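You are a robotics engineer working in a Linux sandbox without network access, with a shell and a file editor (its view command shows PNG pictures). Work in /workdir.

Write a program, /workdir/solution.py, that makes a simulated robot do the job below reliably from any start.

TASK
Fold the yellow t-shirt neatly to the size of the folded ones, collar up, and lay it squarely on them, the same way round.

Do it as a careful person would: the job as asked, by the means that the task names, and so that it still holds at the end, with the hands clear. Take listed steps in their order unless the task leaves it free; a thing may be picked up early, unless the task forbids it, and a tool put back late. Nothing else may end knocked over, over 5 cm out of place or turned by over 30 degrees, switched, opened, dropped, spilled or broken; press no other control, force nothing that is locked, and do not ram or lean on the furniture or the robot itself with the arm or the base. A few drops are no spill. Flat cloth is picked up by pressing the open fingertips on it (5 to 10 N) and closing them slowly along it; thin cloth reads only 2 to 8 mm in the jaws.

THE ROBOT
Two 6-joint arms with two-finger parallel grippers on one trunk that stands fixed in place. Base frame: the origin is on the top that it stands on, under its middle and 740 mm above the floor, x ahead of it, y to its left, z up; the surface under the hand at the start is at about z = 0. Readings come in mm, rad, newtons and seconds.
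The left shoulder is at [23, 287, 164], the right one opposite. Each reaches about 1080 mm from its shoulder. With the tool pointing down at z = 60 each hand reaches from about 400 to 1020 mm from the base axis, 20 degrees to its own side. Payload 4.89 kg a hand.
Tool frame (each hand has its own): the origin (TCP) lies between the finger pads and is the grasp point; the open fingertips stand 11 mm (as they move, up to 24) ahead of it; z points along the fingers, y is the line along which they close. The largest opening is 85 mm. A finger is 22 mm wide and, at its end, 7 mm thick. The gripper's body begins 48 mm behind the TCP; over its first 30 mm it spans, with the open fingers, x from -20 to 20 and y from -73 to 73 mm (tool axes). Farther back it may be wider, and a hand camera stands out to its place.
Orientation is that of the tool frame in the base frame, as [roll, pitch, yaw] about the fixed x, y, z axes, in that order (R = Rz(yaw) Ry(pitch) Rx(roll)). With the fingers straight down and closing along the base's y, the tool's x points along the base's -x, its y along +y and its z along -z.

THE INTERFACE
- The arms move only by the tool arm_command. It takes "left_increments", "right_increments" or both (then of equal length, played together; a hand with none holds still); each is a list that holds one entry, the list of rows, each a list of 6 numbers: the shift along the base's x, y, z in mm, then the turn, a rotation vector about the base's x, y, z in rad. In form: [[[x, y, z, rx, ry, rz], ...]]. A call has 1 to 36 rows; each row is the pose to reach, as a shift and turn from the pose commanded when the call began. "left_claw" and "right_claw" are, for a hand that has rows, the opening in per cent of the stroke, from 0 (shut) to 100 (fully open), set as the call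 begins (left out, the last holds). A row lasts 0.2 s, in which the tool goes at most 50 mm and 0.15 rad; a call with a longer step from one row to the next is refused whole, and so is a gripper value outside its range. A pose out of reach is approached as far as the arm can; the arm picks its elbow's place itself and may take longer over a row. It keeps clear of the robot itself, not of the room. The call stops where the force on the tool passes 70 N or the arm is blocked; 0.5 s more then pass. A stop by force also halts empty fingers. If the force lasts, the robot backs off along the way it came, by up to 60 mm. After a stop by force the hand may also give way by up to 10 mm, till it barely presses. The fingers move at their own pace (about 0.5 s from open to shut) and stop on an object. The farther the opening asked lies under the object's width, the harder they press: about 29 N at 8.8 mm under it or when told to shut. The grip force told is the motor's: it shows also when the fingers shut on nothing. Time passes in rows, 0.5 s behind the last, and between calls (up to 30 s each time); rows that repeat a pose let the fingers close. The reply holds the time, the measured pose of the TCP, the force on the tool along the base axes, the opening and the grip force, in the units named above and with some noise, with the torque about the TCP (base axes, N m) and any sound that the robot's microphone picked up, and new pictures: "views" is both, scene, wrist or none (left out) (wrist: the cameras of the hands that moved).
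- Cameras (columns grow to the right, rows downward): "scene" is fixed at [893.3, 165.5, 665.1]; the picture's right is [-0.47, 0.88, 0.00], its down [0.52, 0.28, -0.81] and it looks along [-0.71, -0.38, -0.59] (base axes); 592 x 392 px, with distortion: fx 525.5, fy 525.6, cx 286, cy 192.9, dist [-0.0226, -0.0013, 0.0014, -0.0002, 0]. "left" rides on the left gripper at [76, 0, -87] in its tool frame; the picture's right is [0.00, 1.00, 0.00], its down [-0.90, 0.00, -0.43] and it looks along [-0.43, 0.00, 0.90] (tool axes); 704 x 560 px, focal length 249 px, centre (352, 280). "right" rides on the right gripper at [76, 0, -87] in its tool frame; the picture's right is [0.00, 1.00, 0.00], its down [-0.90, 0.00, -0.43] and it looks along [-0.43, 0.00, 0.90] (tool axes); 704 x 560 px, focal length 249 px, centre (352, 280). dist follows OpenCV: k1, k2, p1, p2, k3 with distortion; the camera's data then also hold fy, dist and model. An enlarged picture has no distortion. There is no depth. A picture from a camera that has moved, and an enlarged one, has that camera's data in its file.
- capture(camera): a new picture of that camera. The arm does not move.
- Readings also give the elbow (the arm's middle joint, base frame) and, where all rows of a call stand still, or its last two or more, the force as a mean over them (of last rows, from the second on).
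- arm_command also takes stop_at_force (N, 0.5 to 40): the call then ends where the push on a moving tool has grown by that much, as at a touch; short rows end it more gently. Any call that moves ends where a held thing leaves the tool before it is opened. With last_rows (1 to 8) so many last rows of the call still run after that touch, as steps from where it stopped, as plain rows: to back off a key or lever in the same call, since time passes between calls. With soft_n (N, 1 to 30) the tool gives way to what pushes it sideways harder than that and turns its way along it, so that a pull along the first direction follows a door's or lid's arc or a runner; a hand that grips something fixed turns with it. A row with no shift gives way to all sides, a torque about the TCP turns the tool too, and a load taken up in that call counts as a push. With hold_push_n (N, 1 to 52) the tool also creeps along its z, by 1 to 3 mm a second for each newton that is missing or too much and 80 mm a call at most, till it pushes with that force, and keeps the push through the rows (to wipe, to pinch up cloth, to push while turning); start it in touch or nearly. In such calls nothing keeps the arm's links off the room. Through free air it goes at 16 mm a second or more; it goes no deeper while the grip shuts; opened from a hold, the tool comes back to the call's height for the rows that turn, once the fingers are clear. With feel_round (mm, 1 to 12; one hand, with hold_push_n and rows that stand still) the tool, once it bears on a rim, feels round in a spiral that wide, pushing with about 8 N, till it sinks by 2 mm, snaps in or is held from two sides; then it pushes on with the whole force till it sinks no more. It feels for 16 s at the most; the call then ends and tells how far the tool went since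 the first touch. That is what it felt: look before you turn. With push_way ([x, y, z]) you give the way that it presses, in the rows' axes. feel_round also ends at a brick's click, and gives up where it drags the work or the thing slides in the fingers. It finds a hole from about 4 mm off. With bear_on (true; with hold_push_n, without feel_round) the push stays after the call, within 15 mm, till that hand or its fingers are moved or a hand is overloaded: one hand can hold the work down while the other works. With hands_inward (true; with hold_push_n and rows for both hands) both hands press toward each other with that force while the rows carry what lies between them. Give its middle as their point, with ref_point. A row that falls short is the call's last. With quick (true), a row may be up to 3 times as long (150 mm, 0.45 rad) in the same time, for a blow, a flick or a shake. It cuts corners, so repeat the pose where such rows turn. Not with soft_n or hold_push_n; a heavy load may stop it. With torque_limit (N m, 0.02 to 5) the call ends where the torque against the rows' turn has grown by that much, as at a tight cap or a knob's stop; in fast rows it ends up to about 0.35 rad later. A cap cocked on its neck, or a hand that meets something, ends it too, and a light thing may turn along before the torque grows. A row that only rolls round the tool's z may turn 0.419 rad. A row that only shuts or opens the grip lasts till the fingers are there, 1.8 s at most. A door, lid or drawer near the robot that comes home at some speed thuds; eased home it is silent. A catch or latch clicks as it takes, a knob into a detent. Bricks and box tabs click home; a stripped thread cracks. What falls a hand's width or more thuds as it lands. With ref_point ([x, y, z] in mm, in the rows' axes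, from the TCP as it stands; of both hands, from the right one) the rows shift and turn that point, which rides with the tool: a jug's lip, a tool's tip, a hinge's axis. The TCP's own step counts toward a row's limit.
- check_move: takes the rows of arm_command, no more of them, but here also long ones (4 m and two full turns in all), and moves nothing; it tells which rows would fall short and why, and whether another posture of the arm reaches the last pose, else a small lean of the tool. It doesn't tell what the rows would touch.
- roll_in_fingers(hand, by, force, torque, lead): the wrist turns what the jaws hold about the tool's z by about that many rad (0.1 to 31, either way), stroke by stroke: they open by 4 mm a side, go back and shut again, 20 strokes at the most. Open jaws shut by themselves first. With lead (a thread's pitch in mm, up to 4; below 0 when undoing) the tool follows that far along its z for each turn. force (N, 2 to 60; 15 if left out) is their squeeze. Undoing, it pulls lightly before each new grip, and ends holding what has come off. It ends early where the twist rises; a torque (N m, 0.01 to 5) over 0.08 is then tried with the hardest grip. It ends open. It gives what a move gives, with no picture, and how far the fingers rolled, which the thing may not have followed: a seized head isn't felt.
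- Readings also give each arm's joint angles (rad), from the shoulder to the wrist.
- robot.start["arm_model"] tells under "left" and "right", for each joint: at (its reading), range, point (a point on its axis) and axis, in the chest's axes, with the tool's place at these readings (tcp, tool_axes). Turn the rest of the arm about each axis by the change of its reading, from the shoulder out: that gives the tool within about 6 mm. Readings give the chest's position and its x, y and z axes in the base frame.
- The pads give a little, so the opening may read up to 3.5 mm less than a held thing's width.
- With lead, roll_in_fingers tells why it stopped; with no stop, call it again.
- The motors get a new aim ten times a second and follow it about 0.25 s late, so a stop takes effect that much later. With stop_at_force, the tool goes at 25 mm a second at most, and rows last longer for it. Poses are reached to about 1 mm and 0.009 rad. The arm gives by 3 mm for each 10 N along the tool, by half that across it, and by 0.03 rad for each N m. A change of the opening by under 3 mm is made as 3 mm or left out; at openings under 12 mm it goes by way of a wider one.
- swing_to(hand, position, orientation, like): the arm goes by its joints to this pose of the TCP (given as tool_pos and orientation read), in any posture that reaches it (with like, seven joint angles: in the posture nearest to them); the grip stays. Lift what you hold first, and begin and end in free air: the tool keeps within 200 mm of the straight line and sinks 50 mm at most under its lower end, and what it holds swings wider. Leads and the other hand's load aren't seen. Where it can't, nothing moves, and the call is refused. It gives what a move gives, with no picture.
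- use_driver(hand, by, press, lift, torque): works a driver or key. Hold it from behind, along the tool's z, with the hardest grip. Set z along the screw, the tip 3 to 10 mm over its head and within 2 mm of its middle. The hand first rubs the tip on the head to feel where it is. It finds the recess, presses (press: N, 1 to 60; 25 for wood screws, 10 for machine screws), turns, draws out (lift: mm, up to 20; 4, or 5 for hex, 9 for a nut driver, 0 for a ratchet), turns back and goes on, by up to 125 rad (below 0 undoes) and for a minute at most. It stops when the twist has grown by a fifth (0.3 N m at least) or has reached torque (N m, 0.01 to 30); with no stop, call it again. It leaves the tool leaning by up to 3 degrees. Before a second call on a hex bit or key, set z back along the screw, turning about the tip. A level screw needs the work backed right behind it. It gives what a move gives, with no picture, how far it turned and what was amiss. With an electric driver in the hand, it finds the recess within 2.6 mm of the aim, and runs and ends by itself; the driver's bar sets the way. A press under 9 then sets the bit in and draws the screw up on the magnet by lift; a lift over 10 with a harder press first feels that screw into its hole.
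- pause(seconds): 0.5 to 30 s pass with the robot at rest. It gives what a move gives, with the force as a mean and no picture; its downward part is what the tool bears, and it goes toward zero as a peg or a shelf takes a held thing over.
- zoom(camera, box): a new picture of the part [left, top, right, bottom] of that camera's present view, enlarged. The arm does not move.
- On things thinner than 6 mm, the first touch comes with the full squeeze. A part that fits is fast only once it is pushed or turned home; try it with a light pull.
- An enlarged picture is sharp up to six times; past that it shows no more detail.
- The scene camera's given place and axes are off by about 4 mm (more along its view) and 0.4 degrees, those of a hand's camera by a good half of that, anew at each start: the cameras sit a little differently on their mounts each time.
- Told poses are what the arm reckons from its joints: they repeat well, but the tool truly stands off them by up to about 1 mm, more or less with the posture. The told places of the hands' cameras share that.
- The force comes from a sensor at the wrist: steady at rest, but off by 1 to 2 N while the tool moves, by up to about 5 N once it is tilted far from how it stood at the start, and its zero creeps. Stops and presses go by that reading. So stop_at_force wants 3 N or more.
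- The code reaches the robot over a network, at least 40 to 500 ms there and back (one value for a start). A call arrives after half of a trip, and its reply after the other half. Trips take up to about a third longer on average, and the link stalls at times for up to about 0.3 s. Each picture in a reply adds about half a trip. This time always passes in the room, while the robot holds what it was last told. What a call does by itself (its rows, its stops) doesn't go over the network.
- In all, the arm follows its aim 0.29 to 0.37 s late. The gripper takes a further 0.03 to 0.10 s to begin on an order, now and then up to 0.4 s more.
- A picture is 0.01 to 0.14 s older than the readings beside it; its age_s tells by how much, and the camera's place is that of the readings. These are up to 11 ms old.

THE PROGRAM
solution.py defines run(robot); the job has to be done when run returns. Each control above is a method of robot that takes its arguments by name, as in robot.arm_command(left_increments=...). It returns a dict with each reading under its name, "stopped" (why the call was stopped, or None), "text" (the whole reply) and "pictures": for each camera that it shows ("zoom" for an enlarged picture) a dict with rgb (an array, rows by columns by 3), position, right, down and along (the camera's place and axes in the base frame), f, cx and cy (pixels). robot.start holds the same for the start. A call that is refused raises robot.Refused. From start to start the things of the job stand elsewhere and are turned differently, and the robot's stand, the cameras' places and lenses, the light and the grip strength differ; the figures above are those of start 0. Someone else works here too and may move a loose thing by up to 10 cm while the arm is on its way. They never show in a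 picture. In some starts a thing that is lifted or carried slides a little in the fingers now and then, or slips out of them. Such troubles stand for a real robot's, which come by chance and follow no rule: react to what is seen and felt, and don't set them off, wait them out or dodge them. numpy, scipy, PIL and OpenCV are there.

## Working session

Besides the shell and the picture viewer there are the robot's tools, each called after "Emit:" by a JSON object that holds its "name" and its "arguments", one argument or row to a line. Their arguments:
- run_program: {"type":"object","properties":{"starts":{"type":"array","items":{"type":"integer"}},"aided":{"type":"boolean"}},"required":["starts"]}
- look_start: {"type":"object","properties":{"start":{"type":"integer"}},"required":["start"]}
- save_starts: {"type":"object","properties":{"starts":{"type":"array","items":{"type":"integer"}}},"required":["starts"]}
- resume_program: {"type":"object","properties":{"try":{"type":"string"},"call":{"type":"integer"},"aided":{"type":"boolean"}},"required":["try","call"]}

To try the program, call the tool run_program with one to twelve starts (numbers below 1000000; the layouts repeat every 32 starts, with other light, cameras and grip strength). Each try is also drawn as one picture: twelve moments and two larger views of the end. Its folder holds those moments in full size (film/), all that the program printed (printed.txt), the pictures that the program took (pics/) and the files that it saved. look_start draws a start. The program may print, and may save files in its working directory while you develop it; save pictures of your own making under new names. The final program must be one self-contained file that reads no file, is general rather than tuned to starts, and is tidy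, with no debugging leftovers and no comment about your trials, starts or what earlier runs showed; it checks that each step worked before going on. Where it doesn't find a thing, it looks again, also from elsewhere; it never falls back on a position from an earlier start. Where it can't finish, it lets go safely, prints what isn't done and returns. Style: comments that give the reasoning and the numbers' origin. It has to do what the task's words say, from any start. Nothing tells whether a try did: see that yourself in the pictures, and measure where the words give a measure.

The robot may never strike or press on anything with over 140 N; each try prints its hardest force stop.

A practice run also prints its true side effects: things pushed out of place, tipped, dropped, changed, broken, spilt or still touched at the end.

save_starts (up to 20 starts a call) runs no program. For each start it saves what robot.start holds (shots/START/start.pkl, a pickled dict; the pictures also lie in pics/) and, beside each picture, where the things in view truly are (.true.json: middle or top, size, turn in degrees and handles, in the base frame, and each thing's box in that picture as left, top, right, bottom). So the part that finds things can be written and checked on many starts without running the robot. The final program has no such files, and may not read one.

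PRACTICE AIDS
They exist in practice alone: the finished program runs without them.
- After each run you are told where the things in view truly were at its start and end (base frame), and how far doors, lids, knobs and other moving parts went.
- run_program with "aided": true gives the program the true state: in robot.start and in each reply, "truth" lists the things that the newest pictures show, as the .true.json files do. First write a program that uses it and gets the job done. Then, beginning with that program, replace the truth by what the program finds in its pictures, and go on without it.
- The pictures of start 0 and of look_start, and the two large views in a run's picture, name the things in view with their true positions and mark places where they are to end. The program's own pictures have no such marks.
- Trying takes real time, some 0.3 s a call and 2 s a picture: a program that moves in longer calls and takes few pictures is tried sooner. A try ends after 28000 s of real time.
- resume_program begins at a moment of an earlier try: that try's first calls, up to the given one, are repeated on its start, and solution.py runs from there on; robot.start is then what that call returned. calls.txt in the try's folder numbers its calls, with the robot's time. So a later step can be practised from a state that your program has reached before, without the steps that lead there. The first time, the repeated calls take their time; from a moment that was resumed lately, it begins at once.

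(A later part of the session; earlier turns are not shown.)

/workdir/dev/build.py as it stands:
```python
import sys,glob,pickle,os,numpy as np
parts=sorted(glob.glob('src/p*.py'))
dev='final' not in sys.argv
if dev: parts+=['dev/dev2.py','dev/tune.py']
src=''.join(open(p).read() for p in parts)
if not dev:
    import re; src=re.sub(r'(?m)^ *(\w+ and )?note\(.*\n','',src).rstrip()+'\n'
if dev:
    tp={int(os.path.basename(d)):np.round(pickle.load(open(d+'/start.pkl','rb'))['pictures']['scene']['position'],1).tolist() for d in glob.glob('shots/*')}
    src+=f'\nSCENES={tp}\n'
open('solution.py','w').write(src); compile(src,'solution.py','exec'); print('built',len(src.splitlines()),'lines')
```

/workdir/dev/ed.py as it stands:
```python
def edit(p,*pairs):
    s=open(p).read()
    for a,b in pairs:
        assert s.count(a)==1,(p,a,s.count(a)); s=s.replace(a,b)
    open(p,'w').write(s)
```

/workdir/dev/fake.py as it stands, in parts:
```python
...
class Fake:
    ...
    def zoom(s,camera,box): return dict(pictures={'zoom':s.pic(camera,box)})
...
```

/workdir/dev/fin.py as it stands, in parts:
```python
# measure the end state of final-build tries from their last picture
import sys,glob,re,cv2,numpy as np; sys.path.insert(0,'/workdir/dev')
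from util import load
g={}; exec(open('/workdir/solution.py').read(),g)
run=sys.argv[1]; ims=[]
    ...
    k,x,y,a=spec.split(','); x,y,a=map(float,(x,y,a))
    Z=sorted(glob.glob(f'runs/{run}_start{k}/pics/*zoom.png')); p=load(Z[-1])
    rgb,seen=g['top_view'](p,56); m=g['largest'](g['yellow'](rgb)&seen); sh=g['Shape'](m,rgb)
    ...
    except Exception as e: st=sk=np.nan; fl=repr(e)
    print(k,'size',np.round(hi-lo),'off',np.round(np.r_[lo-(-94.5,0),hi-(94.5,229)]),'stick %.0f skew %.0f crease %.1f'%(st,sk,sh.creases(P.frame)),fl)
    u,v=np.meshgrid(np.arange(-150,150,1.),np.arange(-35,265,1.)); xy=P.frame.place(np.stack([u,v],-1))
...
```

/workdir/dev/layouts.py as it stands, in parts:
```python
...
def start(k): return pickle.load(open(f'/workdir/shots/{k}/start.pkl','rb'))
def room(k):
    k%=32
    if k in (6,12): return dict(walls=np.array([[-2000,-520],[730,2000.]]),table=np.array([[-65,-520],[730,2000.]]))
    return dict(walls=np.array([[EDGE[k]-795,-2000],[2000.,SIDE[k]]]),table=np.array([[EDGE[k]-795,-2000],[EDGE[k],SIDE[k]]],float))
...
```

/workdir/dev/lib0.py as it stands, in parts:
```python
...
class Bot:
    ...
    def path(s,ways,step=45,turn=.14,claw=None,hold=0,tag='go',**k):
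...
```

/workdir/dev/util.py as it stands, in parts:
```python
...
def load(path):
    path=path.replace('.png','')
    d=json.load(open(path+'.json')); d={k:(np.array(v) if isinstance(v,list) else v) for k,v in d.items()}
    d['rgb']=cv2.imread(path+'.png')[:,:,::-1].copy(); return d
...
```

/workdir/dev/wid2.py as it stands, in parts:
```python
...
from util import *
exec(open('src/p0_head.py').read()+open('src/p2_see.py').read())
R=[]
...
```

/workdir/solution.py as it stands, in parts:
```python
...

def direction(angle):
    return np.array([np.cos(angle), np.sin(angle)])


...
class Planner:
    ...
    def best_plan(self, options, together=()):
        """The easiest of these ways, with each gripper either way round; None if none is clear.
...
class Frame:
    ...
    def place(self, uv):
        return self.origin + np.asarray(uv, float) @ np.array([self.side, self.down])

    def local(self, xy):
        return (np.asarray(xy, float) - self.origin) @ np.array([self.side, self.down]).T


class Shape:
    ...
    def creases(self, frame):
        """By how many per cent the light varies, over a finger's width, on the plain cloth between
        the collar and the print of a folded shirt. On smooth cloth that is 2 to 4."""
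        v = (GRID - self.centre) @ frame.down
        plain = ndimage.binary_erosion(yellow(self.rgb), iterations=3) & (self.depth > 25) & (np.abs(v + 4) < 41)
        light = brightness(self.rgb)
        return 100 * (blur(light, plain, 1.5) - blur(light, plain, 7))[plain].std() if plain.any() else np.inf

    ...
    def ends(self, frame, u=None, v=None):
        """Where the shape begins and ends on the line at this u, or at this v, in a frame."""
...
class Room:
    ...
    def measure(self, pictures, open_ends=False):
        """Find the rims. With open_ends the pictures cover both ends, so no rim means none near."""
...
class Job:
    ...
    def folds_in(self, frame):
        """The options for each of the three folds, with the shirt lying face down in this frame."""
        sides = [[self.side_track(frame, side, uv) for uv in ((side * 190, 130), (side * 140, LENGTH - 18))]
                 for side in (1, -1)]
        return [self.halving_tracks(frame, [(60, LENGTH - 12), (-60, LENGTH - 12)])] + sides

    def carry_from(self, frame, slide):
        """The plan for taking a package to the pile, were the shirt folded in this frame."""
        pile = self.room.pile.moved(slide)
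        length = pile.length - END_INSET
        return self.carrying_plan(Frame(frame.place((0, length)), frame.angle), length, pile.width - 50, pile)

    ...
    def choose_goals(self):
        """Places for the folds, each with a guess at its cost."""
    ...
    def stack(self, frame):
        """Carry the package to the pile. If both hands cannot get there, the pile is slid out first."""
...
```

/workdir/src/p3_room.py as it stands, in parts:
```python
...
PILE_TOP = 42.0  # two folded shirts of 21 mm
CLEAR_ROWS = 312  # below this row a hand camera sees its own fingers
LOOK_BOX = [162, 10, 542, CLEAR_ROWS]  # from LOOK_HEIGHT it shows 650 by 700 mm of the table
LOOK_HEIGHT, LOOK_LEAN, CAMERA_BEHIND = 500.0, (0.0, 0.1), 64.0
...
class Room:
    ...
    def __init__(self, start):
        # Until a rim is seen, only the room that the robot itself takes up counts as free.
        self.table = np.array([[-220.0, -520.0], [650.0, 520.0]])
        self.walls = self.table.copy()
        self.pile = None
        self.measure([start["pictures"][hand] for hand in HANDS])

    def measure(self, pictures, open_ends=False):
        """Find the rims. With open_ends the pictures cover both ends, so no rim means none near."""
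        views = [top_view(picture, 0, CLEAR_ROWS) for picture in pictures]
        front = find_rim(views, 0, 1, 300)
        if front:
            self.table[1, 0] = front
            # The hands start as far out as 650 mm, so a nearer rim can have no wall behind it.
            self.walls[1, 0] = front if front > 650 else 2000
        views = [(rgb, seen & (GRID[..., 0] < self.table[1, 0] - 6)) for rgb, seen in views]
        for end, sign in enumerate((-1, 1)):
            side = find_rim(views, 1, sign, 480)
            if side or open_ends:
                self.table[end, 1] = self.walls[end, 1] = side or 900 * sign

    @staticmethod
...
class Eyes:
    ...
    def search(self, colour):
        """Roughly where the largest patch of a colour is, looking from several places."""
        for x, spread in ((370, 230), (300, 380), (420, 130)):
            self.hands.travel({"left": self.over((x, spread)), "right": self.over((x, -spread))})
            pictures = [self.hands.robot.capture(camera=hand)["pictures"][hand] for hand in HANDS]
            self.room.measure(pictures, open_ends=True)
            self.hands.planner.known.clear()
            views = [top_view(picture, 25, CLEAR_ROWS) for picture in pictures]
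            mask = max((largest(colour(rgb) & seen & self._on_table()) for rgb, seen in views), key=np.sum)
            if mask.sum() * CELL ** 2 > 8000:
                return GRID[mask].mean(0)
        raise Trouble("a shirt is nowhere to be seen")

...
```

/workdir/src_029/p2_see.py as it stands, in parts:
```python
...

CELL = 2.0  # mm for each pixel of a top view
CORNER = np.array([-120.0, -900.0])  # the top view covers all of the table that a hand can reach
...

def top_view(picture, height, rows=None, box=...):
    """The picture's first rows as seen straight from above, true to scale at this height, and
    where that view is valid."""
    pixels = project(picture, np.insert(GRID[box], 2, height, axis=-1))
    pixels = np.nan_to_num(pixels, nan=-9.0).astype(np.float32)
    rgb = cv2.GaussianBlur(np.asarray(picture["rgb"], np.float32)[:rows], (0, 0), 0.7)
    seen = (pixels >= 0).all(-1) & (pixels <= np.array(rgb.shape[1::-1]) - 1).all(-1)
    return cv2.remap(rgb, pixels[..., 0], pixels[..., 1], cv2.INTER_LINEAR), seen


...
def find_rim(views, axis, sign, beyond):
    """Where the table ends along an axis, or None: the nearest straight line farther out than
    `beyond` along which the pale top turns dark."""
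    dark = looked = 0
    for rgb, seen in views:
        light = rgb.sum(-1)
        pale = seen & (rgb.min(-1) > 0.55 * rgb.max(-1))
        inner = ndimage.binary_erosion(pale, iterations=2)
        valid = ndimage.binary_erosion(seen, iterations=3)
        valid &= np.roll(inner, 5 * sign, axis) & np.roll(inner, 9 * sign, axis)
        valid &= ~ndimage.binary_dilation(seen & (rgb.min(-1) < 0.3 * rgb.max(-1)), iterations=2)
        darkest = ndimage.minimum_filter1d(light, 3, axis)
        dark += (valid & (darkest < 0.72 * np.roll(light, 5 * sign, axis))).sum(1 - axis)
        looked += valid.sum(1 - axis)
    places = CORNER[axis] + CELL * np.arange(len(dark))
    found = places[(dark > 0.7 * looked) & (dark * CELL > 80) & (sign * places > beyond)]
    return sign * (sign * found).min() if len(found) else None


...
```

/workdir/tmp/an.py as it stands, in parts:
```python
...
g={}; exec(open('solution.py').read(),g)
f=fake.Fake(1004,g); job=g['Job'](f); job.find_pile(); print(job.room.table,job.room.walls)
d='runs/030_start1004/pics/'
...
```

```bash
cd /workdir; export OMP_NUM_THREADS=1 OPENBLAS_NUM_THREADS=1; sed -i 's/Fake(1004/Fake(12/' tmp/an.py; timeout 560 python3 tmp/an.py
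```

```text
[[-220. -520.]
 [ 734.  900.]] [[-220. -520.]
 [ 734.  900.]]
[ 227.29725647 -244.21621704] 170.5376739501953 189.8660888671875 231.29461669921875
125 0 10.238302946090698
0 0 [199.  75.] pile gap [433. 247. 285. 359. 235.] cost 1.08
0 0 [199. 100.] pile gap [458. 243. 310. 384. 236.] cost 1.11
0 0 [199. 125.] pile gap [482. 239. 334. 408. 260.] cost 1.11
0 0 [199. 150.] pile gap [507. 235. 359. 433. 285.] cost 1.13
0 0 [199. 175.] pile gap [532. 236. 384. 458. 310.] cost 1.15
0 15 [205.  23.] pile gap [477. 268. 341. 409. 273.] cost 1.09
0 15 [205.  48.] pile gap [502. 264. 366. 434. 297.] cost 1.09
0 30 [226. -26.] pile gap [506. 275. 390. 448. 333.] cost 1.07
0 30 [226.  -1.] pile gap [531. 299. 415. 473. 357.] cost 1.07
0 45 [258. -92.] pile gap [493. 318. 406. 449. 362.] cost 1.09
0 45 [258. -67.] pile gap [517. 343. 430. 474. 387.] cost 1.07
0 45 [258. -42.] pile gap [542. 368. 455. 499. 411.] cost 1.11
0 330 [226. 126.] pile gap [272. 167. 220. 246. 194.] cost 1.11
0 330 [226. 151.] pile gap [286. 163. 216. 242. 189.] cost 1.12
0 330 [226. 176.] pile gap [310. 159. 212. 240. 185.] cost 1.12
0 330 [226. 201.] pile gap [335. 155. 208. 265. 181.] cost 1.13
0 330 [226. 226.] pile gap [360. 151. 219. 289. 177.] cost 1.13
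0 345 [205. 127.] pile gap [376. 210. 227. 301. 218.] cost 1.11
0 345 [205. 152.] pile gap [401. 206. 251. 326. 213.] cost 1.12
0 345 [205. 177.] pile gap [425. 202. 276. 351. 209.] cost 1.13
0 345 [205. 202.] pile gap [450. 198. 301. 375. 226.] cost 1.13
0 345 [205. 227.] pile gap [475. 194. 325. 400. 251.] cost 1.14
0.04 15 [205.  73.] pile gap [527. 260. 390. 459. 322.] cost 1.09
0.04 60 [299. -74.] pile gap [535. 430. 482. 509. 456.] cost 1.08
0.07 60 [299. -49.] pile gap [560. 454. 507. 533. 481.] cost 1.13
0.09 315 [258. 217.] pile gap [271.  97. 184. 228. 141.] cost 1.13
0.14 0 [199. 200.] pile gap [556. 260. 408. 482. 334.] cost 1.18
0.14 0 [199. 225.] pile gap [581. 285. 433. 507. 359.] cost 1.19
0.14 15 [205.  98.] pile gap [551. 278. 415. 483. 347.] cost 1.1
0.14 60 [299. -99.] pile gap [510. 405. 458. 484. 431.] cost 1.11
0.14 75 [ 348. -145.] pile gap [461. 432. 446. 453. 439.] cost 1.13
0.14 75 [ 348. -120.] pile gap [485. 456. 471. 478. 464.] cost 1.13
0.14 75 [348. -95.] pile gap [510. 481. 496. 503. 488.] cost 1.14
0.14 75 [348. -70.] pile gap [535. 506. 520. 527. 513.] cost 1.14
0.14 75 [348. -45.] pile gap [559. 530. 545. 552. 538.] cost 1.14
0.14 75 [348. -20.] pile gap [584. 555. 570. 577. 562.] cost 1.15
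0.14 255 [452. 270.] pile gap [130.  40.  26.  55.  33.] cost 1.14
0.14 270 [400. 351.] pile gap [175.  77. 102. 114.  89.] cost 1.16
0.14 300 [299. 274.] pile gap [256.  24. 140. 198.  82.] cost 1.13
0.14 300 [299. 299.] pile gap [252.  30. 136. 194.  78.] cost 1.15
045 area 129804.0 mis 1.7 True len [ 17. 417.] flat True [32. 23. 30. 28.] ang 271 [391. 217.] [True, True, True] True
058 area 134352.0 mis 1.8 True len [ 15. 422.] flat True [44. 30. 21. 26.] ang 285 [345. 226.] [True, True, True] True
115 area 130100.0 mis 1.7 True len [ 17. 429.] flat False [17. 33. 23. -0.] ang 278 [384. 223.] [True, True, True] True
127 area 132608.0 mis 1.8 True len [ 16. 423.] flat True [13. 35. 37. 27.] ang 287 [360. 238.] [True, True, True] True
138 area 134276.0 mis 1.4 True len [ 15. 426.] flat True [17. 37. 34. 31.] ang 289 [355. 237.] [True, True, True] True
177 area 137528.0 mis 1.6 True len [ 17. 418.] flat True [61. 37. 24. 35.] ang 181 [623.  48.] [True, True, True] False
189 area 134848.0 mis 1.1 True len [ 15. 424.] flat True [24. 36. 29. 38.] ang 269 [404. 221.] [True, True, True] True
200 area 136412.0 mis 1.0 True len [ 14. 426.] flat True [24. 41. 41. 34.] ang 270 [406. 214.] [True, True, True] True
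211 area 137532.0 mis 0.9 True len [ 14. 427.] flat True [36. 37. 47. 30.] ang 287 [354. 232.] [True, True, True] True
221 area 138896.0 mis 0.8 True len [ 14. 428.] flat True [40. 39. 48. 34.] ang 287 [356. 238.] [True, True, True] True
230 area 139552.0 mis 0.9 True len [ 13. 431.] flat True [40. 40. 48. 37.] ang 287 [357. 245.] [True, True, True] True
253 area 127976.0 mis 1.0 True len [ 15. 405.] flat True [27. 31. 35. 10.] ang 269 [404. 231.] [True, True, True] True
264 area 132952.0 mis 0.9 True len [ 15. 415.] flat True [37. 30. 42. 23.] ang 274 [399. 217.] [True, True, True] True
275 area 135092.0 mis 1.1 True len [ 14. 425.] flat True [48. 34. 34. 29.] ang 288 [358. 234.] [True, True, True] True
```

```bash
cd /workdir; export OMP_NUM_THREADS=1 OPENBLAS_NUM_THREADS=1; ls runs/030_start1004/pics | grep -v zoom | grep png; cat > tmp/an.py <<'E'
import sys,glob,cv2,numpy as np,time; sys.path.insert(0,'dev')
from util import load
import fake
g={}; exec(open('solution.py').read(),g)
d='runs/030_start1004/pics/'
f=fake.Fake(12,g); f.start['pictures']={h:load(d+'000_'+h) for h in('left','right')}; job=g['Job'](f); print(job.room.table,job.room.walls)
L=sorted(glob.glob(d+'*left.png'))[1:]; R=sorted(glob.glob(d+'*right.png'))[1:]
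for l,r in zip(L,R):
    job.room.measure([load(l),load(r)],open_ends=True); print(l,job.room.table.ravel(),job.room.walls.ravel())
p=load(d+'006_zoom'); rgb,seen=g['top_view'](p,32); job.room.pile=g['Pile'](g['Shape'](g['largest'](g['teal'](rgb)&seen))); P=job.room.pile; print(P.centre,np.degrees(P.frame.angle),P.width,P.length)
t=time.time(); job.choose_goals(); print(len(job.goals),job.slide,time.time()-t)
for n in '045 058 115 127 138 177 189 200 211 221 230 253 264 275'.split():
    p=load(d+n+'_zoom'); rgb,seen=g['top_view'](p,4); sh=g['Shape'](g['largest'](g['yellow'](rgb)&seen),rgb)
    fit=g['fit_shirt'](sh); fr,mis=g['on_neck'](sh,fit.frame); ax=g['on_axis'](sh,fr); pl=job.carry_from(ax,0)
    print(n,'print',sh.print_area,'ang',round(np.degrees(ax.angle)),ax.origin.round(),[bool(job.planner.best_plan(g['sharing'](t))) for t in job.folds_in(ax)],pl and (round(pl.gap,1),round(pl.cost,2)),flush=True)
E
timeout 560 python3 tmp/an.py
```

```text
000_left.png
000_right.png
000_scene.png
002_left.png
003_right.png
009_left.png
010_right.png
[[-220. -528.]
 [ 650.  520.]] [[-220. -528.]
 [ 650.  520.]]
runs/030_start1004/pics/002_left.png [-220. -528.  650.  900.] [-220. -528.  650.  900.]
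runs/030_start1004/pics/009_left.png [-220. -528.  650.  900.] [-220. -528.  650.  900.]
[ 227.29725647 -244.21621704] 170.5376739501953 189.8660888671875 231.29461669921875
13 0 10.24177885055542
045 print 0.0 ang 271 [391. 217.] [True, False, True] (np.float64(9.7), np.float64(1.71))
058 print 0.0 ang 285 [345. 226.] [True, True, True] (np.float64(9.7), np.float64(1.71))
115 print 0.0 ang 278 [384. 223.] [True, False, True] (np.float64(9.7), np.float64(1.71))
127 print 0.0 ang 287 [360. 238.] [True, False, True] (np.float64(9.7), np.float64(1.71))
138 print 0.0 ang 289 [355. 237.] [True, False, True] (np.float64(9.7), np.float64(1.71))
177 print 0.0 ang 181 [623.  48.] [True, True, True] None
189 print 0.0 ang 269 [404. 221.] [True, False, True] (np.float64(9.7), np.float64(1.71))
200 print 0.0 ang 270 [406. 214.] [True, False, True] (np.float64(9.7), np.float64(1.71))
211 print 0.0 ang 287 [354. 232.] [True, False, True] (np.float64(9.7), np.float64(1.71))
221 print 0.0 ang 287 [356. 238.] [True, False, True] (np.float64(9.7), np.float64(1.71))
230 print 0.0 ang 287 [357. 245.] [True, False, True] (np.float64(9.7), np.float64(1.71))
253 print 0.0 ang 269 [404. 231.] [True, False, True] (np.float64(9.7), np.float64(1.71))
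264 print 0.0 ang 274 [399. 217.] [True, False, True] (np.float64(9.7), np.float64(1.71))
275 print 0.0 ang 288 [358. 234.] [True, False, True] (np.float64(9.7), np.float64(1.71))
```

```bash
cd /workdir; export OMP_NUM_THREADS=1 OPENBLAS_NUM_THREADS=1; cat dev/layouts.py; cat > tmp/rims.py <<'E'
import sys,glob,cv2,numpy as np,time,re; sys.path.insert(0,'dev')
from util import load
import layouts as LY
g={}; exec(open('solution.py').read(),g)
rows=[]
for d in sorted(glob.glob('runs/030_*')+glob.glob('runs/028_*')+glob.glob('runs/026_*')+glob.glob('runs/025_*')):
    k=int(d.split('start')[1]); d+='/pics/'
    room=g['Room'](dict(pictures={h:load(d+'000_'+h) for h in('left','right')})); a=room.table[1,0]
    L=sorted(glob.glob(d+'*left.png'))[1:]; R=sorted(glob.glob(d+'*right.png'))[1:]
    for l,r in list(zip(L,R))[:1]: room.measure([load(l),load(r)],open_ends=True)
    rows.append((k%32,k,a,room.table.ravel()[1:],room.walls[1,0],np.round(LY.room(k%32)['table']).ravel()[1:]))
for r in sorted(rows,key=lambda r:r[:2]): print(*r)
E
python3 tmp/rims.py
```

```text
import json,pickle,numpy as np
EDGE={k:560 for k in range(32)}; EDGE.update({k:510 for k in (1,3,4,5,8,11,16,17,23,24,25,28,31)}); EDGE.update({14:460,20:460})
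SIDE={}
for w,ks in ((525,(0,7,8,9,13,15,19,21,24,26,28,29)),(575,(1,4,11,17,25,31)),(625,(2,10,14,18,22,27)),(675,(3,)),(725,(20,30)),(775,(5,16)),(876,(23,))):
    for k in ks: SIDE[k]=w
def things(k):
    th={}
    for c in ('scene','left','right'):
        for t in json.load(open(f'/workdir/shots/{k}/pics/000_{c}.true.json'))['things']: th[t['name']]=t
    return th
def start(k): return pickle.load(open(f'/workdir/shots/{k}/start.pkl','rb'))
def room(k):
    k%=32
    if k in (6,12): return dict(walls=np.array([[-2000,-520],[730,2000.]]),table=np.array([[-65,-520],[730,2000.]]))
    return dict(walls=np.array([[EDGE[k]-795,-2000],[2000.,SIDE[k]]]),table=np.array([[EDGE[k]-795,-2000],[EDGE[k],SIDE[k]]],float))
if __name__=='__main__':
    for k in range(32):
        th=things(k); t=th.get('folded teal t-shirt'); y=th['yellow t-shirt']
        print(k,EDGE[k],SIDE.get(k),t and {a:b for a,b in t.items() if a in('centre','middle','yaw','turn','yaw_deg')},y['centre'][:2])
    print(t)
def pile(k):
    k%=32
    for j in (k,k+32,k+64,k+96):
        try: t=things(j).get('folded teal t-shirt')
        except FileNotFoundError: continue
        if t: return np.array(t['centre'][:2]),np.radians(t['yaw']+90)
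1 1 506.0 [-900.  506.  578.] 2000.0 [-2000.   510.   575.]
2 2 562.0 [-900.  562.  618.] 2000.0 [-2000.   560.   625.]
3 259 508.0 [-900.  506.  670.] 2000.0 [-2000.   510.   675.]
4 324 508.0 [-900.  510.  572.] 2000.0 [-2000.   510.   575.]
5 5 506.0 [-900.  508.  774.] 2000.0 [-2000.   510.   775.]
6 6 730.0 [-526.  730.  900.] 730.0 [-520.  730. 2000.]
7 7 558.0 [-900.  558.  524.] 2000.0 [-2000.   560.   525.]
7 7 558.0 [-900.  558.  524.] 2000.0 [-2000.   560.   525.]
8 360 506.0 [-900.  508.  528.] 2000.0 [-2000.   510.   525.]
8 1000 506.0 [-900.  506.  522.] 2000.0 [-2000.   510.   525.]
9 9 560.0 [-900.  558.  524.] 2000.0 [-2000.   560.   525.]
9 1001 556.0 [-900.  556.  530.] 2000.0 [-2000.   560.   525.]
10 1002 556.0 [-900.  556.  624.] 2000.0 [-2000.   560.   625.]
11 395 506.0 [-900.  506.  578.] 2000.0 [-2000.   510.   575.]
11 1003 506.0 [-900.  508.  576.] 2000.0 [-2000.   510.   575.]
12 300 726.0 [-530.  726.  900.] 726.0 [-520.  730. 2000.]
12 1004 650.0 [-528.  650.  900.] 650.0 [-520.  730. 2000.]
13 13 556.0 [-900.  556.  526.] 2000.0 [-2000.   560.   525.]
13 1005 560.0 [-900.  558.  520.] 2000.0 [-2000.   560.   525.]
14 14 456.0 [-900.  456.  624.] 2000.0 [-2000.   460.   625.]
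14 1006 458.0 [-900.  456.  622.] 2000.0 [-2000.   460.   625.]
15 1007 556.0 [-900.  558.  526.] 2000.0 [-2000.   560.   525.]
16 1008 508.0 [-900.  506.  774.] 2000.0 [-2000.   510.   775.]
17 17 506.0 [-900.  508.  582.] 2000.0 [-2000.   510.   575.]
17 1009 506.0 [-900.  508.  572.] 2000.0 [-2000.   510.   575.]
18 466 554.0 [-900.  556.  622.] 2000.0 [-2000.   560.   625.]
18 1010 558.0 [-900.  560.  622.] 2000.0 [-2000.   560.   625.]
19 1011 556.0 [-900.  554.  530.] 2000.0 [-2000.   560.   525.]
20 20 458.0 [-900.  458.  724.] 2000.0 [-2000.   460.   725.]
20 20 458.0 [-900.  458.  724.] 2000.0 [-2000.   460.   725.]
20 244 458.0 [-900.  456.  724.] 2000.0 [-2000.   460.   725.]
21 437 558.0 [-900.  556.  900.] 2000.0 [-2000.   560.   525.]
22 502 560.0 [-900.  560.  620.] 2000.0 [-2000.   560.   625.]
23 23 506.0 [-900.  508.  878.] 2000.0 [-2000.   510.   876.]
25 537 508.0 [-900.  506.  574.] 2000.0 [-2000.   510.   575.]
28 28 508.0 [-900.  508.  522.] 2000.0 [-2000.   510.   525.]
30 574 556.0 [-900.  556.  720.] 2000.0 [-2000.   560.   725.]
31 607 506.0 [-900.  504.  576.] 2000.0 [-2000.   510.   575.]
```

```bash
cd /workdir; python3 - <<'E'
import sys,glob,cv2,numpy as np; sys.path.insert(0,'dev')
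ims=[]
for d in ('runs/030_start1004','runs/028_start300','runs/028_start437'):
    fs=sorted(glob.glob(d+'/pics/*left.png')+glob.glob(d+'/pics/*right.png'))[:4]
    row=[]
    for f in fs:
        im=cv2.imread(f); cv2.line(im,(0,312),(703,312),(0,0,255),1); cv2.putText(im,f[9:],(3,20),0,.7,(0,0,255),2); row.append(cv2.resize(im[:480],None,fx=.55,fy=.55,interpolation=cv2.INTER_AREA))
    ims.append(np.hstack(row))
cv2.imwrite('tmp/a.png',np.vstack(ims))
E
```

```text
(no output)
```

View /workdir/tmp/a.png

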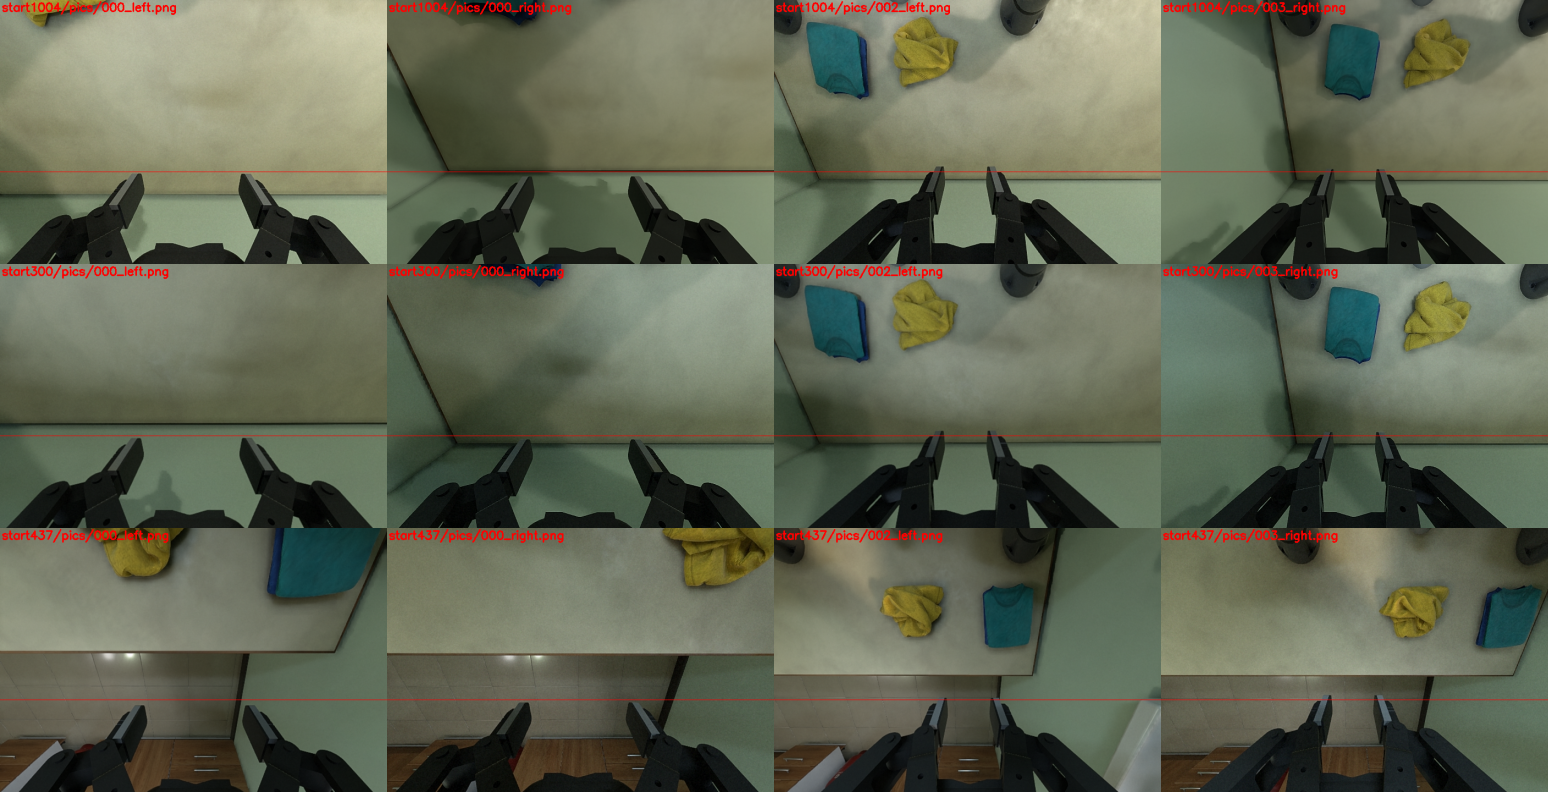

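```bash
cd /workdir; cat > tmp/r2.py <<'E'
import sys,glob,cv2,numpy as np; sys.path.insert(0,'dev')
from util import load
from scipy import ndimage
g={}; exec(open('solution.py').read(),g)
d='runs/028_start437/pics/'; ims=[]
for n in ('002_left','003_right','000_left'):
    rgb,seen=g['top_view'](load(d+n),0,312); seen&=g['GRID'][...,0]<550
    light=rgb.sum(-1); axis=1; sign=1
    pale = seen & (rgb.min(-1) > 0.55 * rgb.max(-1))
    inner = ndimage.binary_erosion(pale, iterations=2)
    valid = ndimage.binary_erosion(seen, iterations=3)
    valid &= np.roll(inner, 5 * sign, axis) & np.roll(inner, 9 * sign, axis)
    valid &= ~ndimage.binary_dilation(seen & (rgb.min(-1) < 0.3 * rgb.max(-1)), iterations=2)
    darkest = ndimage.minimum_filter1d(light, 3, axis); r=darkest/np.maximum(np.roll(light,5,1),1)
    for j in range(708,718): print(n,-900+2*j,valid[:,j].sum(),(valid&(r<.72))[:,j].sum(),np.round(np.percentile(r[valid[:,j],j],[10,50,90]),2) if valid[:,j].any() else '')
    ims.append(cv2.resize(np.clip(rgb[60:360,660:760]*2,0,255).astype(np.uint8)[...,::-1],None,fx=2,fy=2))
cv2.imwrite('tmp/a.png',np.hstack(ims))
E
python3 tmp/r2.py
```

```text
002_left 516 228 0 [0.94 1.   1.05]
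002_left 518 226 0 [0.93 1.   1.04]
002_left 520 227 0 [0.92 0.99 1.03]
002_left 522 229 0 [0.91 0.98 1.02]
002_left 524 229 0 [0.86 0.91 0.98]
002_left 526 229 68 [0.7  0.74 0.79]
002_left 528 217 217 [0.45 0.51 0.57]
002_left 530 204 204 [0.31 0.4  0.46]
002_left 532 190 190 [0.29 0.39 0.46]
002_left 534 196 196 [0.23 0.37 0.47]
003_right 516 63 63 [0.48 0.53 0.57]
003_right 518 63 63 [0.49 0.54 0.57]
003_right 520 76 76 [0.48 0.54 0.57]
003_right 522 75 73 [0.57 0.61 0.67]
003_right 524 80 0 [0.79 0.85 0.98]
003_right 526 90 0 [1.12 1.23 1.53]
003_right 528 96 0 [1.42 1.55 2.05]
003_right 530 119 0 [1.35 1.49 1.73]
003_right 532 142 0 [1.15 1.23 1.37]
003_right 534 140 0 [1.08 1.13 1.26]
000_left 516 64 0 [0.93 0.95 0.98]
000_left 518 64 0 [0.92 0.94 0.97]
000_left 520 65 0 [0.91 0.93 0.95]
000_left 522 65 0 [0.91 0.93 0.94]
000_left 524 66 0 [0.9  0.92 0.95]
000_left 526 67 0 [0.76 0.8  0.83]
000_left 528 68 68 [0.44 0.49 0.53]
000_left 530 69 69 [0.31 0.37 0.41]
000_left 532 71 71 [0.32 0.38 0.42]
000_left 534 74 74 [0.3  0.38 0.42]
```

View /workdir/tmp/a.png

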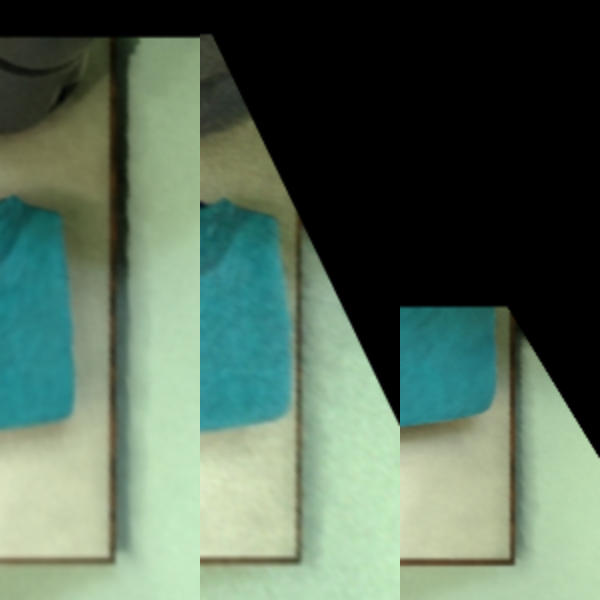

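```bash
cd /workdir; export OMP_NUM_THREADS=1 OPENBLAS_NUM_THREADS=1; cp solution.py tmp/solution_030.py; cp -r src src_030; cat > tmp/e.py <<'E'
import sys; sys.path.insert(0,'dev')
from ed import edit
edit('src/p2_see.py',
('''def top_view(picture, height, rows=None, box=...):
    """The picture's first rows as seen straight from above, true to scale at this height, and
    where that view is valid."""
''','''def top_view(picture, height, fingers=False, box=...):
    """The picture as seen straight from above, true to scale at this height, and where that view
    is valid. In a hand camera's whole picture the fingers fill a wedge below CLEAR_ROWS."""
'''),
('''np.asarray(picture["rgb"], np.float32)[:rows], (0, 0), 0.7)
    seen = (pixels >= 0).all(-1) & (pixels <= np.array(rgb.shape[1::-1]) - 1).all(-1)
''','''np.asarray(picture["rgb"], np.float32), (0, 0), 0.7)
    seen = (pixels >= 0).all(-1) & (pixels <= np.array(rgb.shape[1::-1]) - 1).all(-1)
    if fingers:
        seen &= pixels[..., 1] < CLEAR_ROWS + np.maximum(np.abs(pixels[..., 0] - picture["cx"]) - 135, 0) / 2
'''),
('''CELL = 2.0  # mm''','''CLEAR_ROWS = 312  # below this row a hand camera sees its own fingers
CELL = 2.0  # mm'''),
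('''    `beyond` along which the pale top turns dark."""
    dark = looked = 0
''','''    `beyond` along which the pale top turns dark. Two cameras may place it 10 mm apart, so the
    view that shows the most of it decides."""
    lines = []
'''),
('''        dark += (valid & (darkest < 0.72 * np.roll(light, 5 * sign, axis))).sum(1 - axis)
        looked += valid.sum(1 - axis)
    places = CORNER[axis] + CELL * np.arange(len(dark))
    found = places[(dark > 0.7 * looked) & (dark * CELL > 80) & (sign * places > beyond)]
    return sign * (sign * found).min() if len(found) else None
''','''        dark = (valid & (darkest < 0.72 * np.roll(light, 5 * sign, axis))).sum(1 - axis)
        places = CORNER[axis] + CELL * np.arange(len(dark))
        found = (dark > 0.7 * valid.sum(1 - axis)) & (dark * CELL > 80) & (sign * places > beyond)
        if found.any():
            lines.append((dark[found].max(), sign * (sign * places[found]).min()))
    return max(lines)[1] if lines else None
'''))
edit('src/p3_room.py',
('''CLEAR_ROWS = 312  # below this row a hand camera sees its own fingers
''',''),
('''        self.pile = None
''','''        self.sides, self.pile = [None, None], None
'''),
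('top_view(picture, 0, CLEAR_ROWS)','top_view(picture, 0, fingers=True)'),
('top_view(picture, 25, CLEAR_ROWS)','top_view(picture, 25, fingers=True)'),
('''            side = find_rim(views, 1, sign, 480)
            if side or open_ends:
                self.table[end, 1] = self.walls[end, 1] = side or 900 * sign
''','''            self.sides[end] = find_rim(views, 1, sign, 480) or self.sides[end]
            if self.sides[end] or open_ends:
                self.table[end, 1] = self.walls[end, 1] = self.sides[end] or 900 * sign
'''))
E
python3 tmp/e.py; python3 dev/build.py final; cat > tmp/rims.py <<'E'
import sys,glob,cv2,numpy as np,time,re; sys.path.insert(0,'dev')
from util import load
import layouts as LY
g={}; exec(open('solution.py').read(),g)
n=0; seen=set(); errs=[]
for d in sorted(glob.glob('runs/0[123]*_*')+glob.glob('shots/*'))[int(sys.argv[1])::2]:
    k=int(re.split('start|/',d)[-1]); d+='/pics/'
    try: room=g['Room'](dict(pictures={h:load(d+'000_'+h) for h in('left','right')}))
    except Exception as e: continue
    T=np.clip(LY.room(k%32)['table'],-900,900).ravel()[1:]; first=room.table.ravel()[1:].copy()
    if not(abs(first[1]-T[1])<10 and all(abs(first[i]-T[i])<14 or room.sides[i//2] is None for i in(0,2))): print('start',d,k%32,first,T)
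    L=sorted(glob.glob(d+'*left.png'))[1:3]; R=sorted(glob.glob(d+'*right.png'))[1:3]
    for l,r in zip(L,R):
        l,r=load(l),load(r)
        if l['position'][2]<550 or r['position'][2]<550: continue
        room.measure([l,r],open_ends=True); n+=1; e=room.table.ravel()[1:]-T; errs.append(e)
        if np.abs(e).max()>12: print('search',d,k%32,room.table.ravel()[1:],T)
print(n,np.min(errs,0),np.max(errs,0))
E
python3 tmp/rims.py 0 > tmp/r0.txt & python3 tmp/rims.py 1 > tmp/r1.txt; wait; cat tmp/r0.txt tmp/r1.txt | cut -c1-140 | head -60
```

```text
built 1642 lines
start runs/010_start172/pics/ 12 [-522.  650.  520.] [-520.  730.  900.]
start runs/013_start172/pics/ 12 [-522.  650.  520.] [-520.  730.  900.]
start runs/014_start172/pics/ 12 [-522.  650.  520.] [-520.  730.  900.]
search runs/014_start172/pics/ 12 [-524.  650.  900.] [-520.  730.  900.]
search runs/014_start172/pics/ 12 [-524.  650.  900.] [-520.  730.  900.]
145 [-10. -80.  -7.] [0. 8. 9.]
start shots/172/pics/ 12 [-522.  650.  520.] [-520.  730.  900.]
start shots/46/pics/ 14 [-520.  450.  626.] [-900.  460.  625.]
145 [-10. -10.  -7.] [ 0. 10.  7.]
```

```bash
cd /workdir; cat > tmp/r2.py <<'E'
import sys,glob,cv2,numpy as np; sys.path.insert(0,'dev')
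from util import load
from scipy import ndimage
g={}; exec(open('solution.py').read(),g)
ims=[]
for d in ('runs/014_start172/pics/','runs/030_start1004/pics/'):
  for f in sorted(glob.glob(d+'*left.png')+glob.glob(d+'*right.png'))[:4]:
    p=load(f); rgb,seen=g['top_view'](p,0,True)
    light=rgb.sum(-1); axis=0; sign=1
    pale = seen & (rgb.min(-1) > 0.55 * rgb.max(-1))
    inner = ndimage.binary_erosion(pale, iterations=2)
    valid = ndimage.binary_erosion(seen, iterations=3)
    valid &= np.roll(inner, 5 * sign, axis) & np.roll(inner, 9 * sign, axis)
    valid &= ~ndimage.binary_dilation(seen & (rgb.min(-1) < 0.3 * rgb.max(-1)), iterations=2)
    darkest = ndimage.minimum_filter1d(light, 3, axis); r=darkest/np.maximum(np.roll(light,5,0),1)
    print(f,p['position'].round(),[(valid[j].sum().item(),(valid&(r<.72))[j].sum().item(),round(float(np.median(r[j,valid[j]])),2) if valid[j].any() else 0) for j in range(421,431)])
    ims.append(np.clip((rgb*(.3+.7*seen[...,None]))[380:460]*1.5,0,255).astype(np.uint8)[...,::-1])
cv2.imwrite('tmp/a.png',np.vstack(ims))
E
python3 tmp/r2.py
```

```text
runs/014_start172/pics/000_left.png [401. 295. 419.] [(279, 0, 0.92), (275, 0, 0.92), (272, 0, 0.92), (269, 0, 0.88), (266, 0, 0.85), (263, 12, 0.83), (259, 65, 0.83), (256, 68, 0.84), (253, 51, 0.85), (250, 7, 0.91)]
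runs/014_start172/pics/000_right.png [482. -72. 346.] [(299, 0, 0.92), (297, 0, 0.91), (293, 0, 0.9), (291, 0, 0.91), (288, 0, 0.92), (285, 0, 0.85), (284, 96, 0.78), (281, 84, 0.79), (278, 77, 0.81), (275, 66, 0.83)]
runs/014_start172/pics/002_left.png [369. 230. 617.] [(370, 0, 0.92), (367, 0, 0.9), (363, 0, 0.87), (360, 0, 0.83), (356, 0, 0.82), (353, 3, 0.82), (349, 0, 0.85), (346, 0, 0.91), (342, 0, 0.98), (339, 0, 1.0)]
runs/014_start172/pics/003_right.png [ 370. -231.  618.] [(368, 0, 0.95), (364, 0, 0.95), (361, 0, 0.93), (357, 0, 0.89), (353, 0, 0.85), (350, 0, 0.84), (346, 0, 0.84), (343, 0, 0.85), (339, 0, 0.88), (336, 0, 0.97)]
runs/030_start1004/pics/000_left.png [413. 275. 352.] [(224, 0, 0.9), (220, 86, 0.81), (217, 88, 0.78), (213, 87, 0.79), (210, 88, 0.78), (207, 87, 0.8), (203, 0, 0.91), (201, 0, 1.12), (198, 0, 1.25), (195, 0, 1.25)]
runs/030_start1004/pics/000_right.png [478. -76. 402.] [(639, 0, 0.89), (640, 0, 0.89), (641, 0, 0.87), (643, 437, 0.69), (643, 549, 0.48), (386, 291, 0.44), (383, 286, 0.45), (380, 282, 0.44), (378, 274, 0.56), (374, 61, 1.02)]
runs/030_start1004/pics/002_left.png [368. 231. 618.] [(354, 14, 0.84), (351, 123, 0.76), (347, 138, 0.74), (344, 122, 0.75), (342, 107, 0.78), (341, 91, 0.85), (336, 5, 0.97), (331, 0, 1.06), (329, 0, 1.1), (328, 0, 1.1)]
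runs/030_start1004/pics/003_right.png [ 368. -230.  618.] [(359, 0, 0.97), (355, 0, 0.94), (352, 0, 0.85), (348, 252, 0.65), (345, 251, 0.62), (341, 249, 0.62), (338, 248, 0.61), (334, 186, 0.72), (332, 0, 0.94), (328, 0, 1.36)]
```

View /workdir/tmp/a.png

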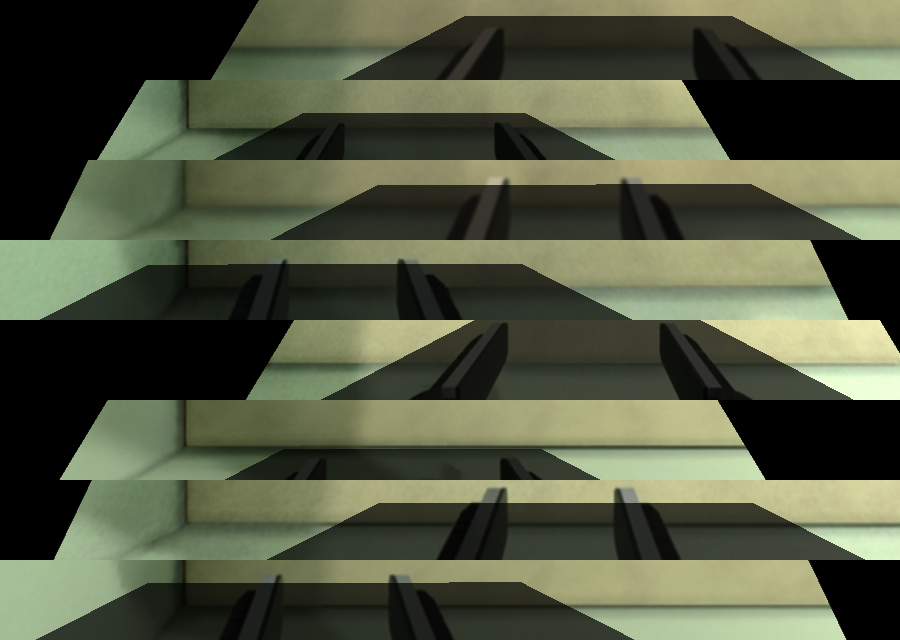

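```bash
cd /workdir; export OMP_NUM_THREADS=1 OPENBLAS_NUM_THREADS=1; cat > tmp/e.py <<'E'
import sys; sys.path.insert(0,'dev')
from ed import edit
edit('src/p2_see.py',
('''        darkest = ndimage.minimum_filter1d(light, 3, axis)
        dark = (valid & (darkest < 0.72 * np.roll(light, 5 * sign, axis))).sum(1 - axis)
''','''        dip = ndimage.minimum_filter1d(light, 3, axis) / np.roll(light, 5 * sign, axis)
        # Where the top meets a wall there is little shade, but the colour changes.
        tint = rgb / light[..., None]
        change = np.abs(np.roll(tint, 4, axis) - np.roll(tint, -4, axis)).sum(-1)
        dark = (valid & (dip < np.where(change > 0.04, 0.88, 0.72))).sum(1 - axis)
'''),
('''        light = rgb.sum(-1)
        pale''','''        light = rgb.sum(-1) + 1
        pale'''))
E
python3 tmp/e.py; python3 dev/build.py final; python3 tmp/rims.py 0 > tmp/r0.txt & python3 tmp/rims.py 1 > tmp/r1.txt; wait; cat tmp/r0.txt tmp/r1.txt | cut -c1-140 | head -60
```

```text
built 1645 lines
start runs/018_start10/pics/ 10 [-520.  550.  622.] [-900.  560.  625.]
start runs/027_start10/pics/ 10 [-520.  550.  622.] [-900.  560.  625.]
start runs/028_start607/pics/ 31 [-520.  500.  520.] [-900.  510.  575.]
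start shots/10/pics/ 10 [-520.  550.  622.] [-900.  560.  625.]
145 [ -8. -10.  -9.] [2. 4. 7.]
start runs/029_start607/pics/ 31 [-520.  500.  520.] [-900.  510.  575.]
start shots/46/pics/ 14 [-520.  448.  626.] [-900.  460.  625.]
145 [ -8. -12.  -9.] [2. 8. 7.]
```

```bash
cd /workdir; cat > dev/seq.py <<'E'
# the last N pictures of tries, in the pile's frame if the shirt is on it, else round the shirt
import sys,glob,re,cv2,numpy as np; sys.path.insert(0,'/workdir/dev')
from util import load
g={}; exec(open('/workdir/solution.py').read(),g)
run=sys.argv[1]; N=int(sys.argv[2]); rows=[]
for spec in sys.argv[3:]:
    k,x,y,a=spec.split(','); x,y,a=map(float,(x,y,a)); ims=[]
    P=g['Pile'].__new__(g['Pile']); P.width,P.length=189,229; ang=np.radians(a-90); P.centre=np.array([x,y]); P.frame=g['Frame'](P.centre-114.5*g['direction'](ang),ang)
    for f in sorted(glob.glob(f'runs/{run}_start{k}/pics/*zoom.png'))[-N:]:
        p=load(f); rgb,seen=g['top_view'](p,56); m=g['largest'](g['yellow'](rgb)&seen); F=P.frame; z=56; S=1
        if m.sum()>100:
            sh=g['Shape'](m,rgb)
            if np.linalg.norm(sh.centre-P.centre)<60:
                L=P.frame.local(sh.outline); lo,hi=L.min(0)+2,L.max(0)-2
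                sides=np.array([sh.ends(P.frame,v=v) for v in range(55,196,10)])*(-1,1); st=(sides-np.median(sides,0)).max()
                print(k,f[-12:-9],'size',np.round(hi-lo),'off',np.round(np.r_[lo-(-94.5,0),hi-(94.5,229)]),'stick %.0f skew %.0f crease %.1f'%(st,g['skew_of'](sh,P),sh.creases(P.frame)),g['flaw_of'](sh,P))
            else:
                z=10; rgb,seen=g['top_view'](p,z); sh=g['Shape'](g['largest'](g['yellow'](rgb)&seen)); S=1 if sh.area<55000 else 1.8; F=g['Frame'](sh.centre-115*S*g['direction'](np.pi/2),np.pi/2)
        u,v=np.meshgrid(np.arange(-150,150,1.4),np.arange(-35,265,1.4)); xy=F.place(np.stack([u,v],-1)*S)
        px=g['project'](p,np.insert(xy,2,z,axis=-1)).astype(np.float32); im=cv2.remap(np.ascontiguousarray(p['rgb'][...,::-1]),px[...,0],px[...,1],cv2.INTER_LINEAR)
        im=np.clip(im*(170/np.percentile(im[70:140,70:140,1],70)),0,255).astype(np.uint8)
        if F is P.frame: cv2.rectangle(im,(39,25),(175,189),(255,255,255),1)
        cv2.putText(im,k+' '+f[-12:-9],(4,14),0,.45,(0,0,255),1); ims.append(im)
    rows.append(np.hstack(ims))
cv2.imwrite('tmp/a.png',np.vstack(rows))
E
python3 dev/seq.py 030 7 1000,287,251,85 1001,276,277,115 1009,281,324,102 1003,303,441,98 1005,372,292,96
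```

```text
1000 102 size [166. 217.] off [ 10.   8. -13.  -4.] stick 5 skew -2 crease 2.8 None
1000 117 size [183. 223.] off [ -4.  -1. -10.  -7.] stick 7 skew -7 crease 3.1 None
1001 115 size [190. 229.] off [11.  3. 12.  3.] stick 9 skew 7 crease 4.0 None
1009 102 size [191. 211.] off [ 6. 18.  8. -1.] stick 13 skew 7 crease 4.8 None
1009 117 size [198. 220.] off [-5.  4.  4. -5.] stick 11 skew -1 crease 3.9 None
1003 099 size [202. 239.] off [  7. -11.  20.  -1.] stick 15 skew 14 crease 2.6 None
1005 105 size [178. 209.] off [-10.  22. -21.   1.] stick 6 skew 0 crease 3.9 None
```

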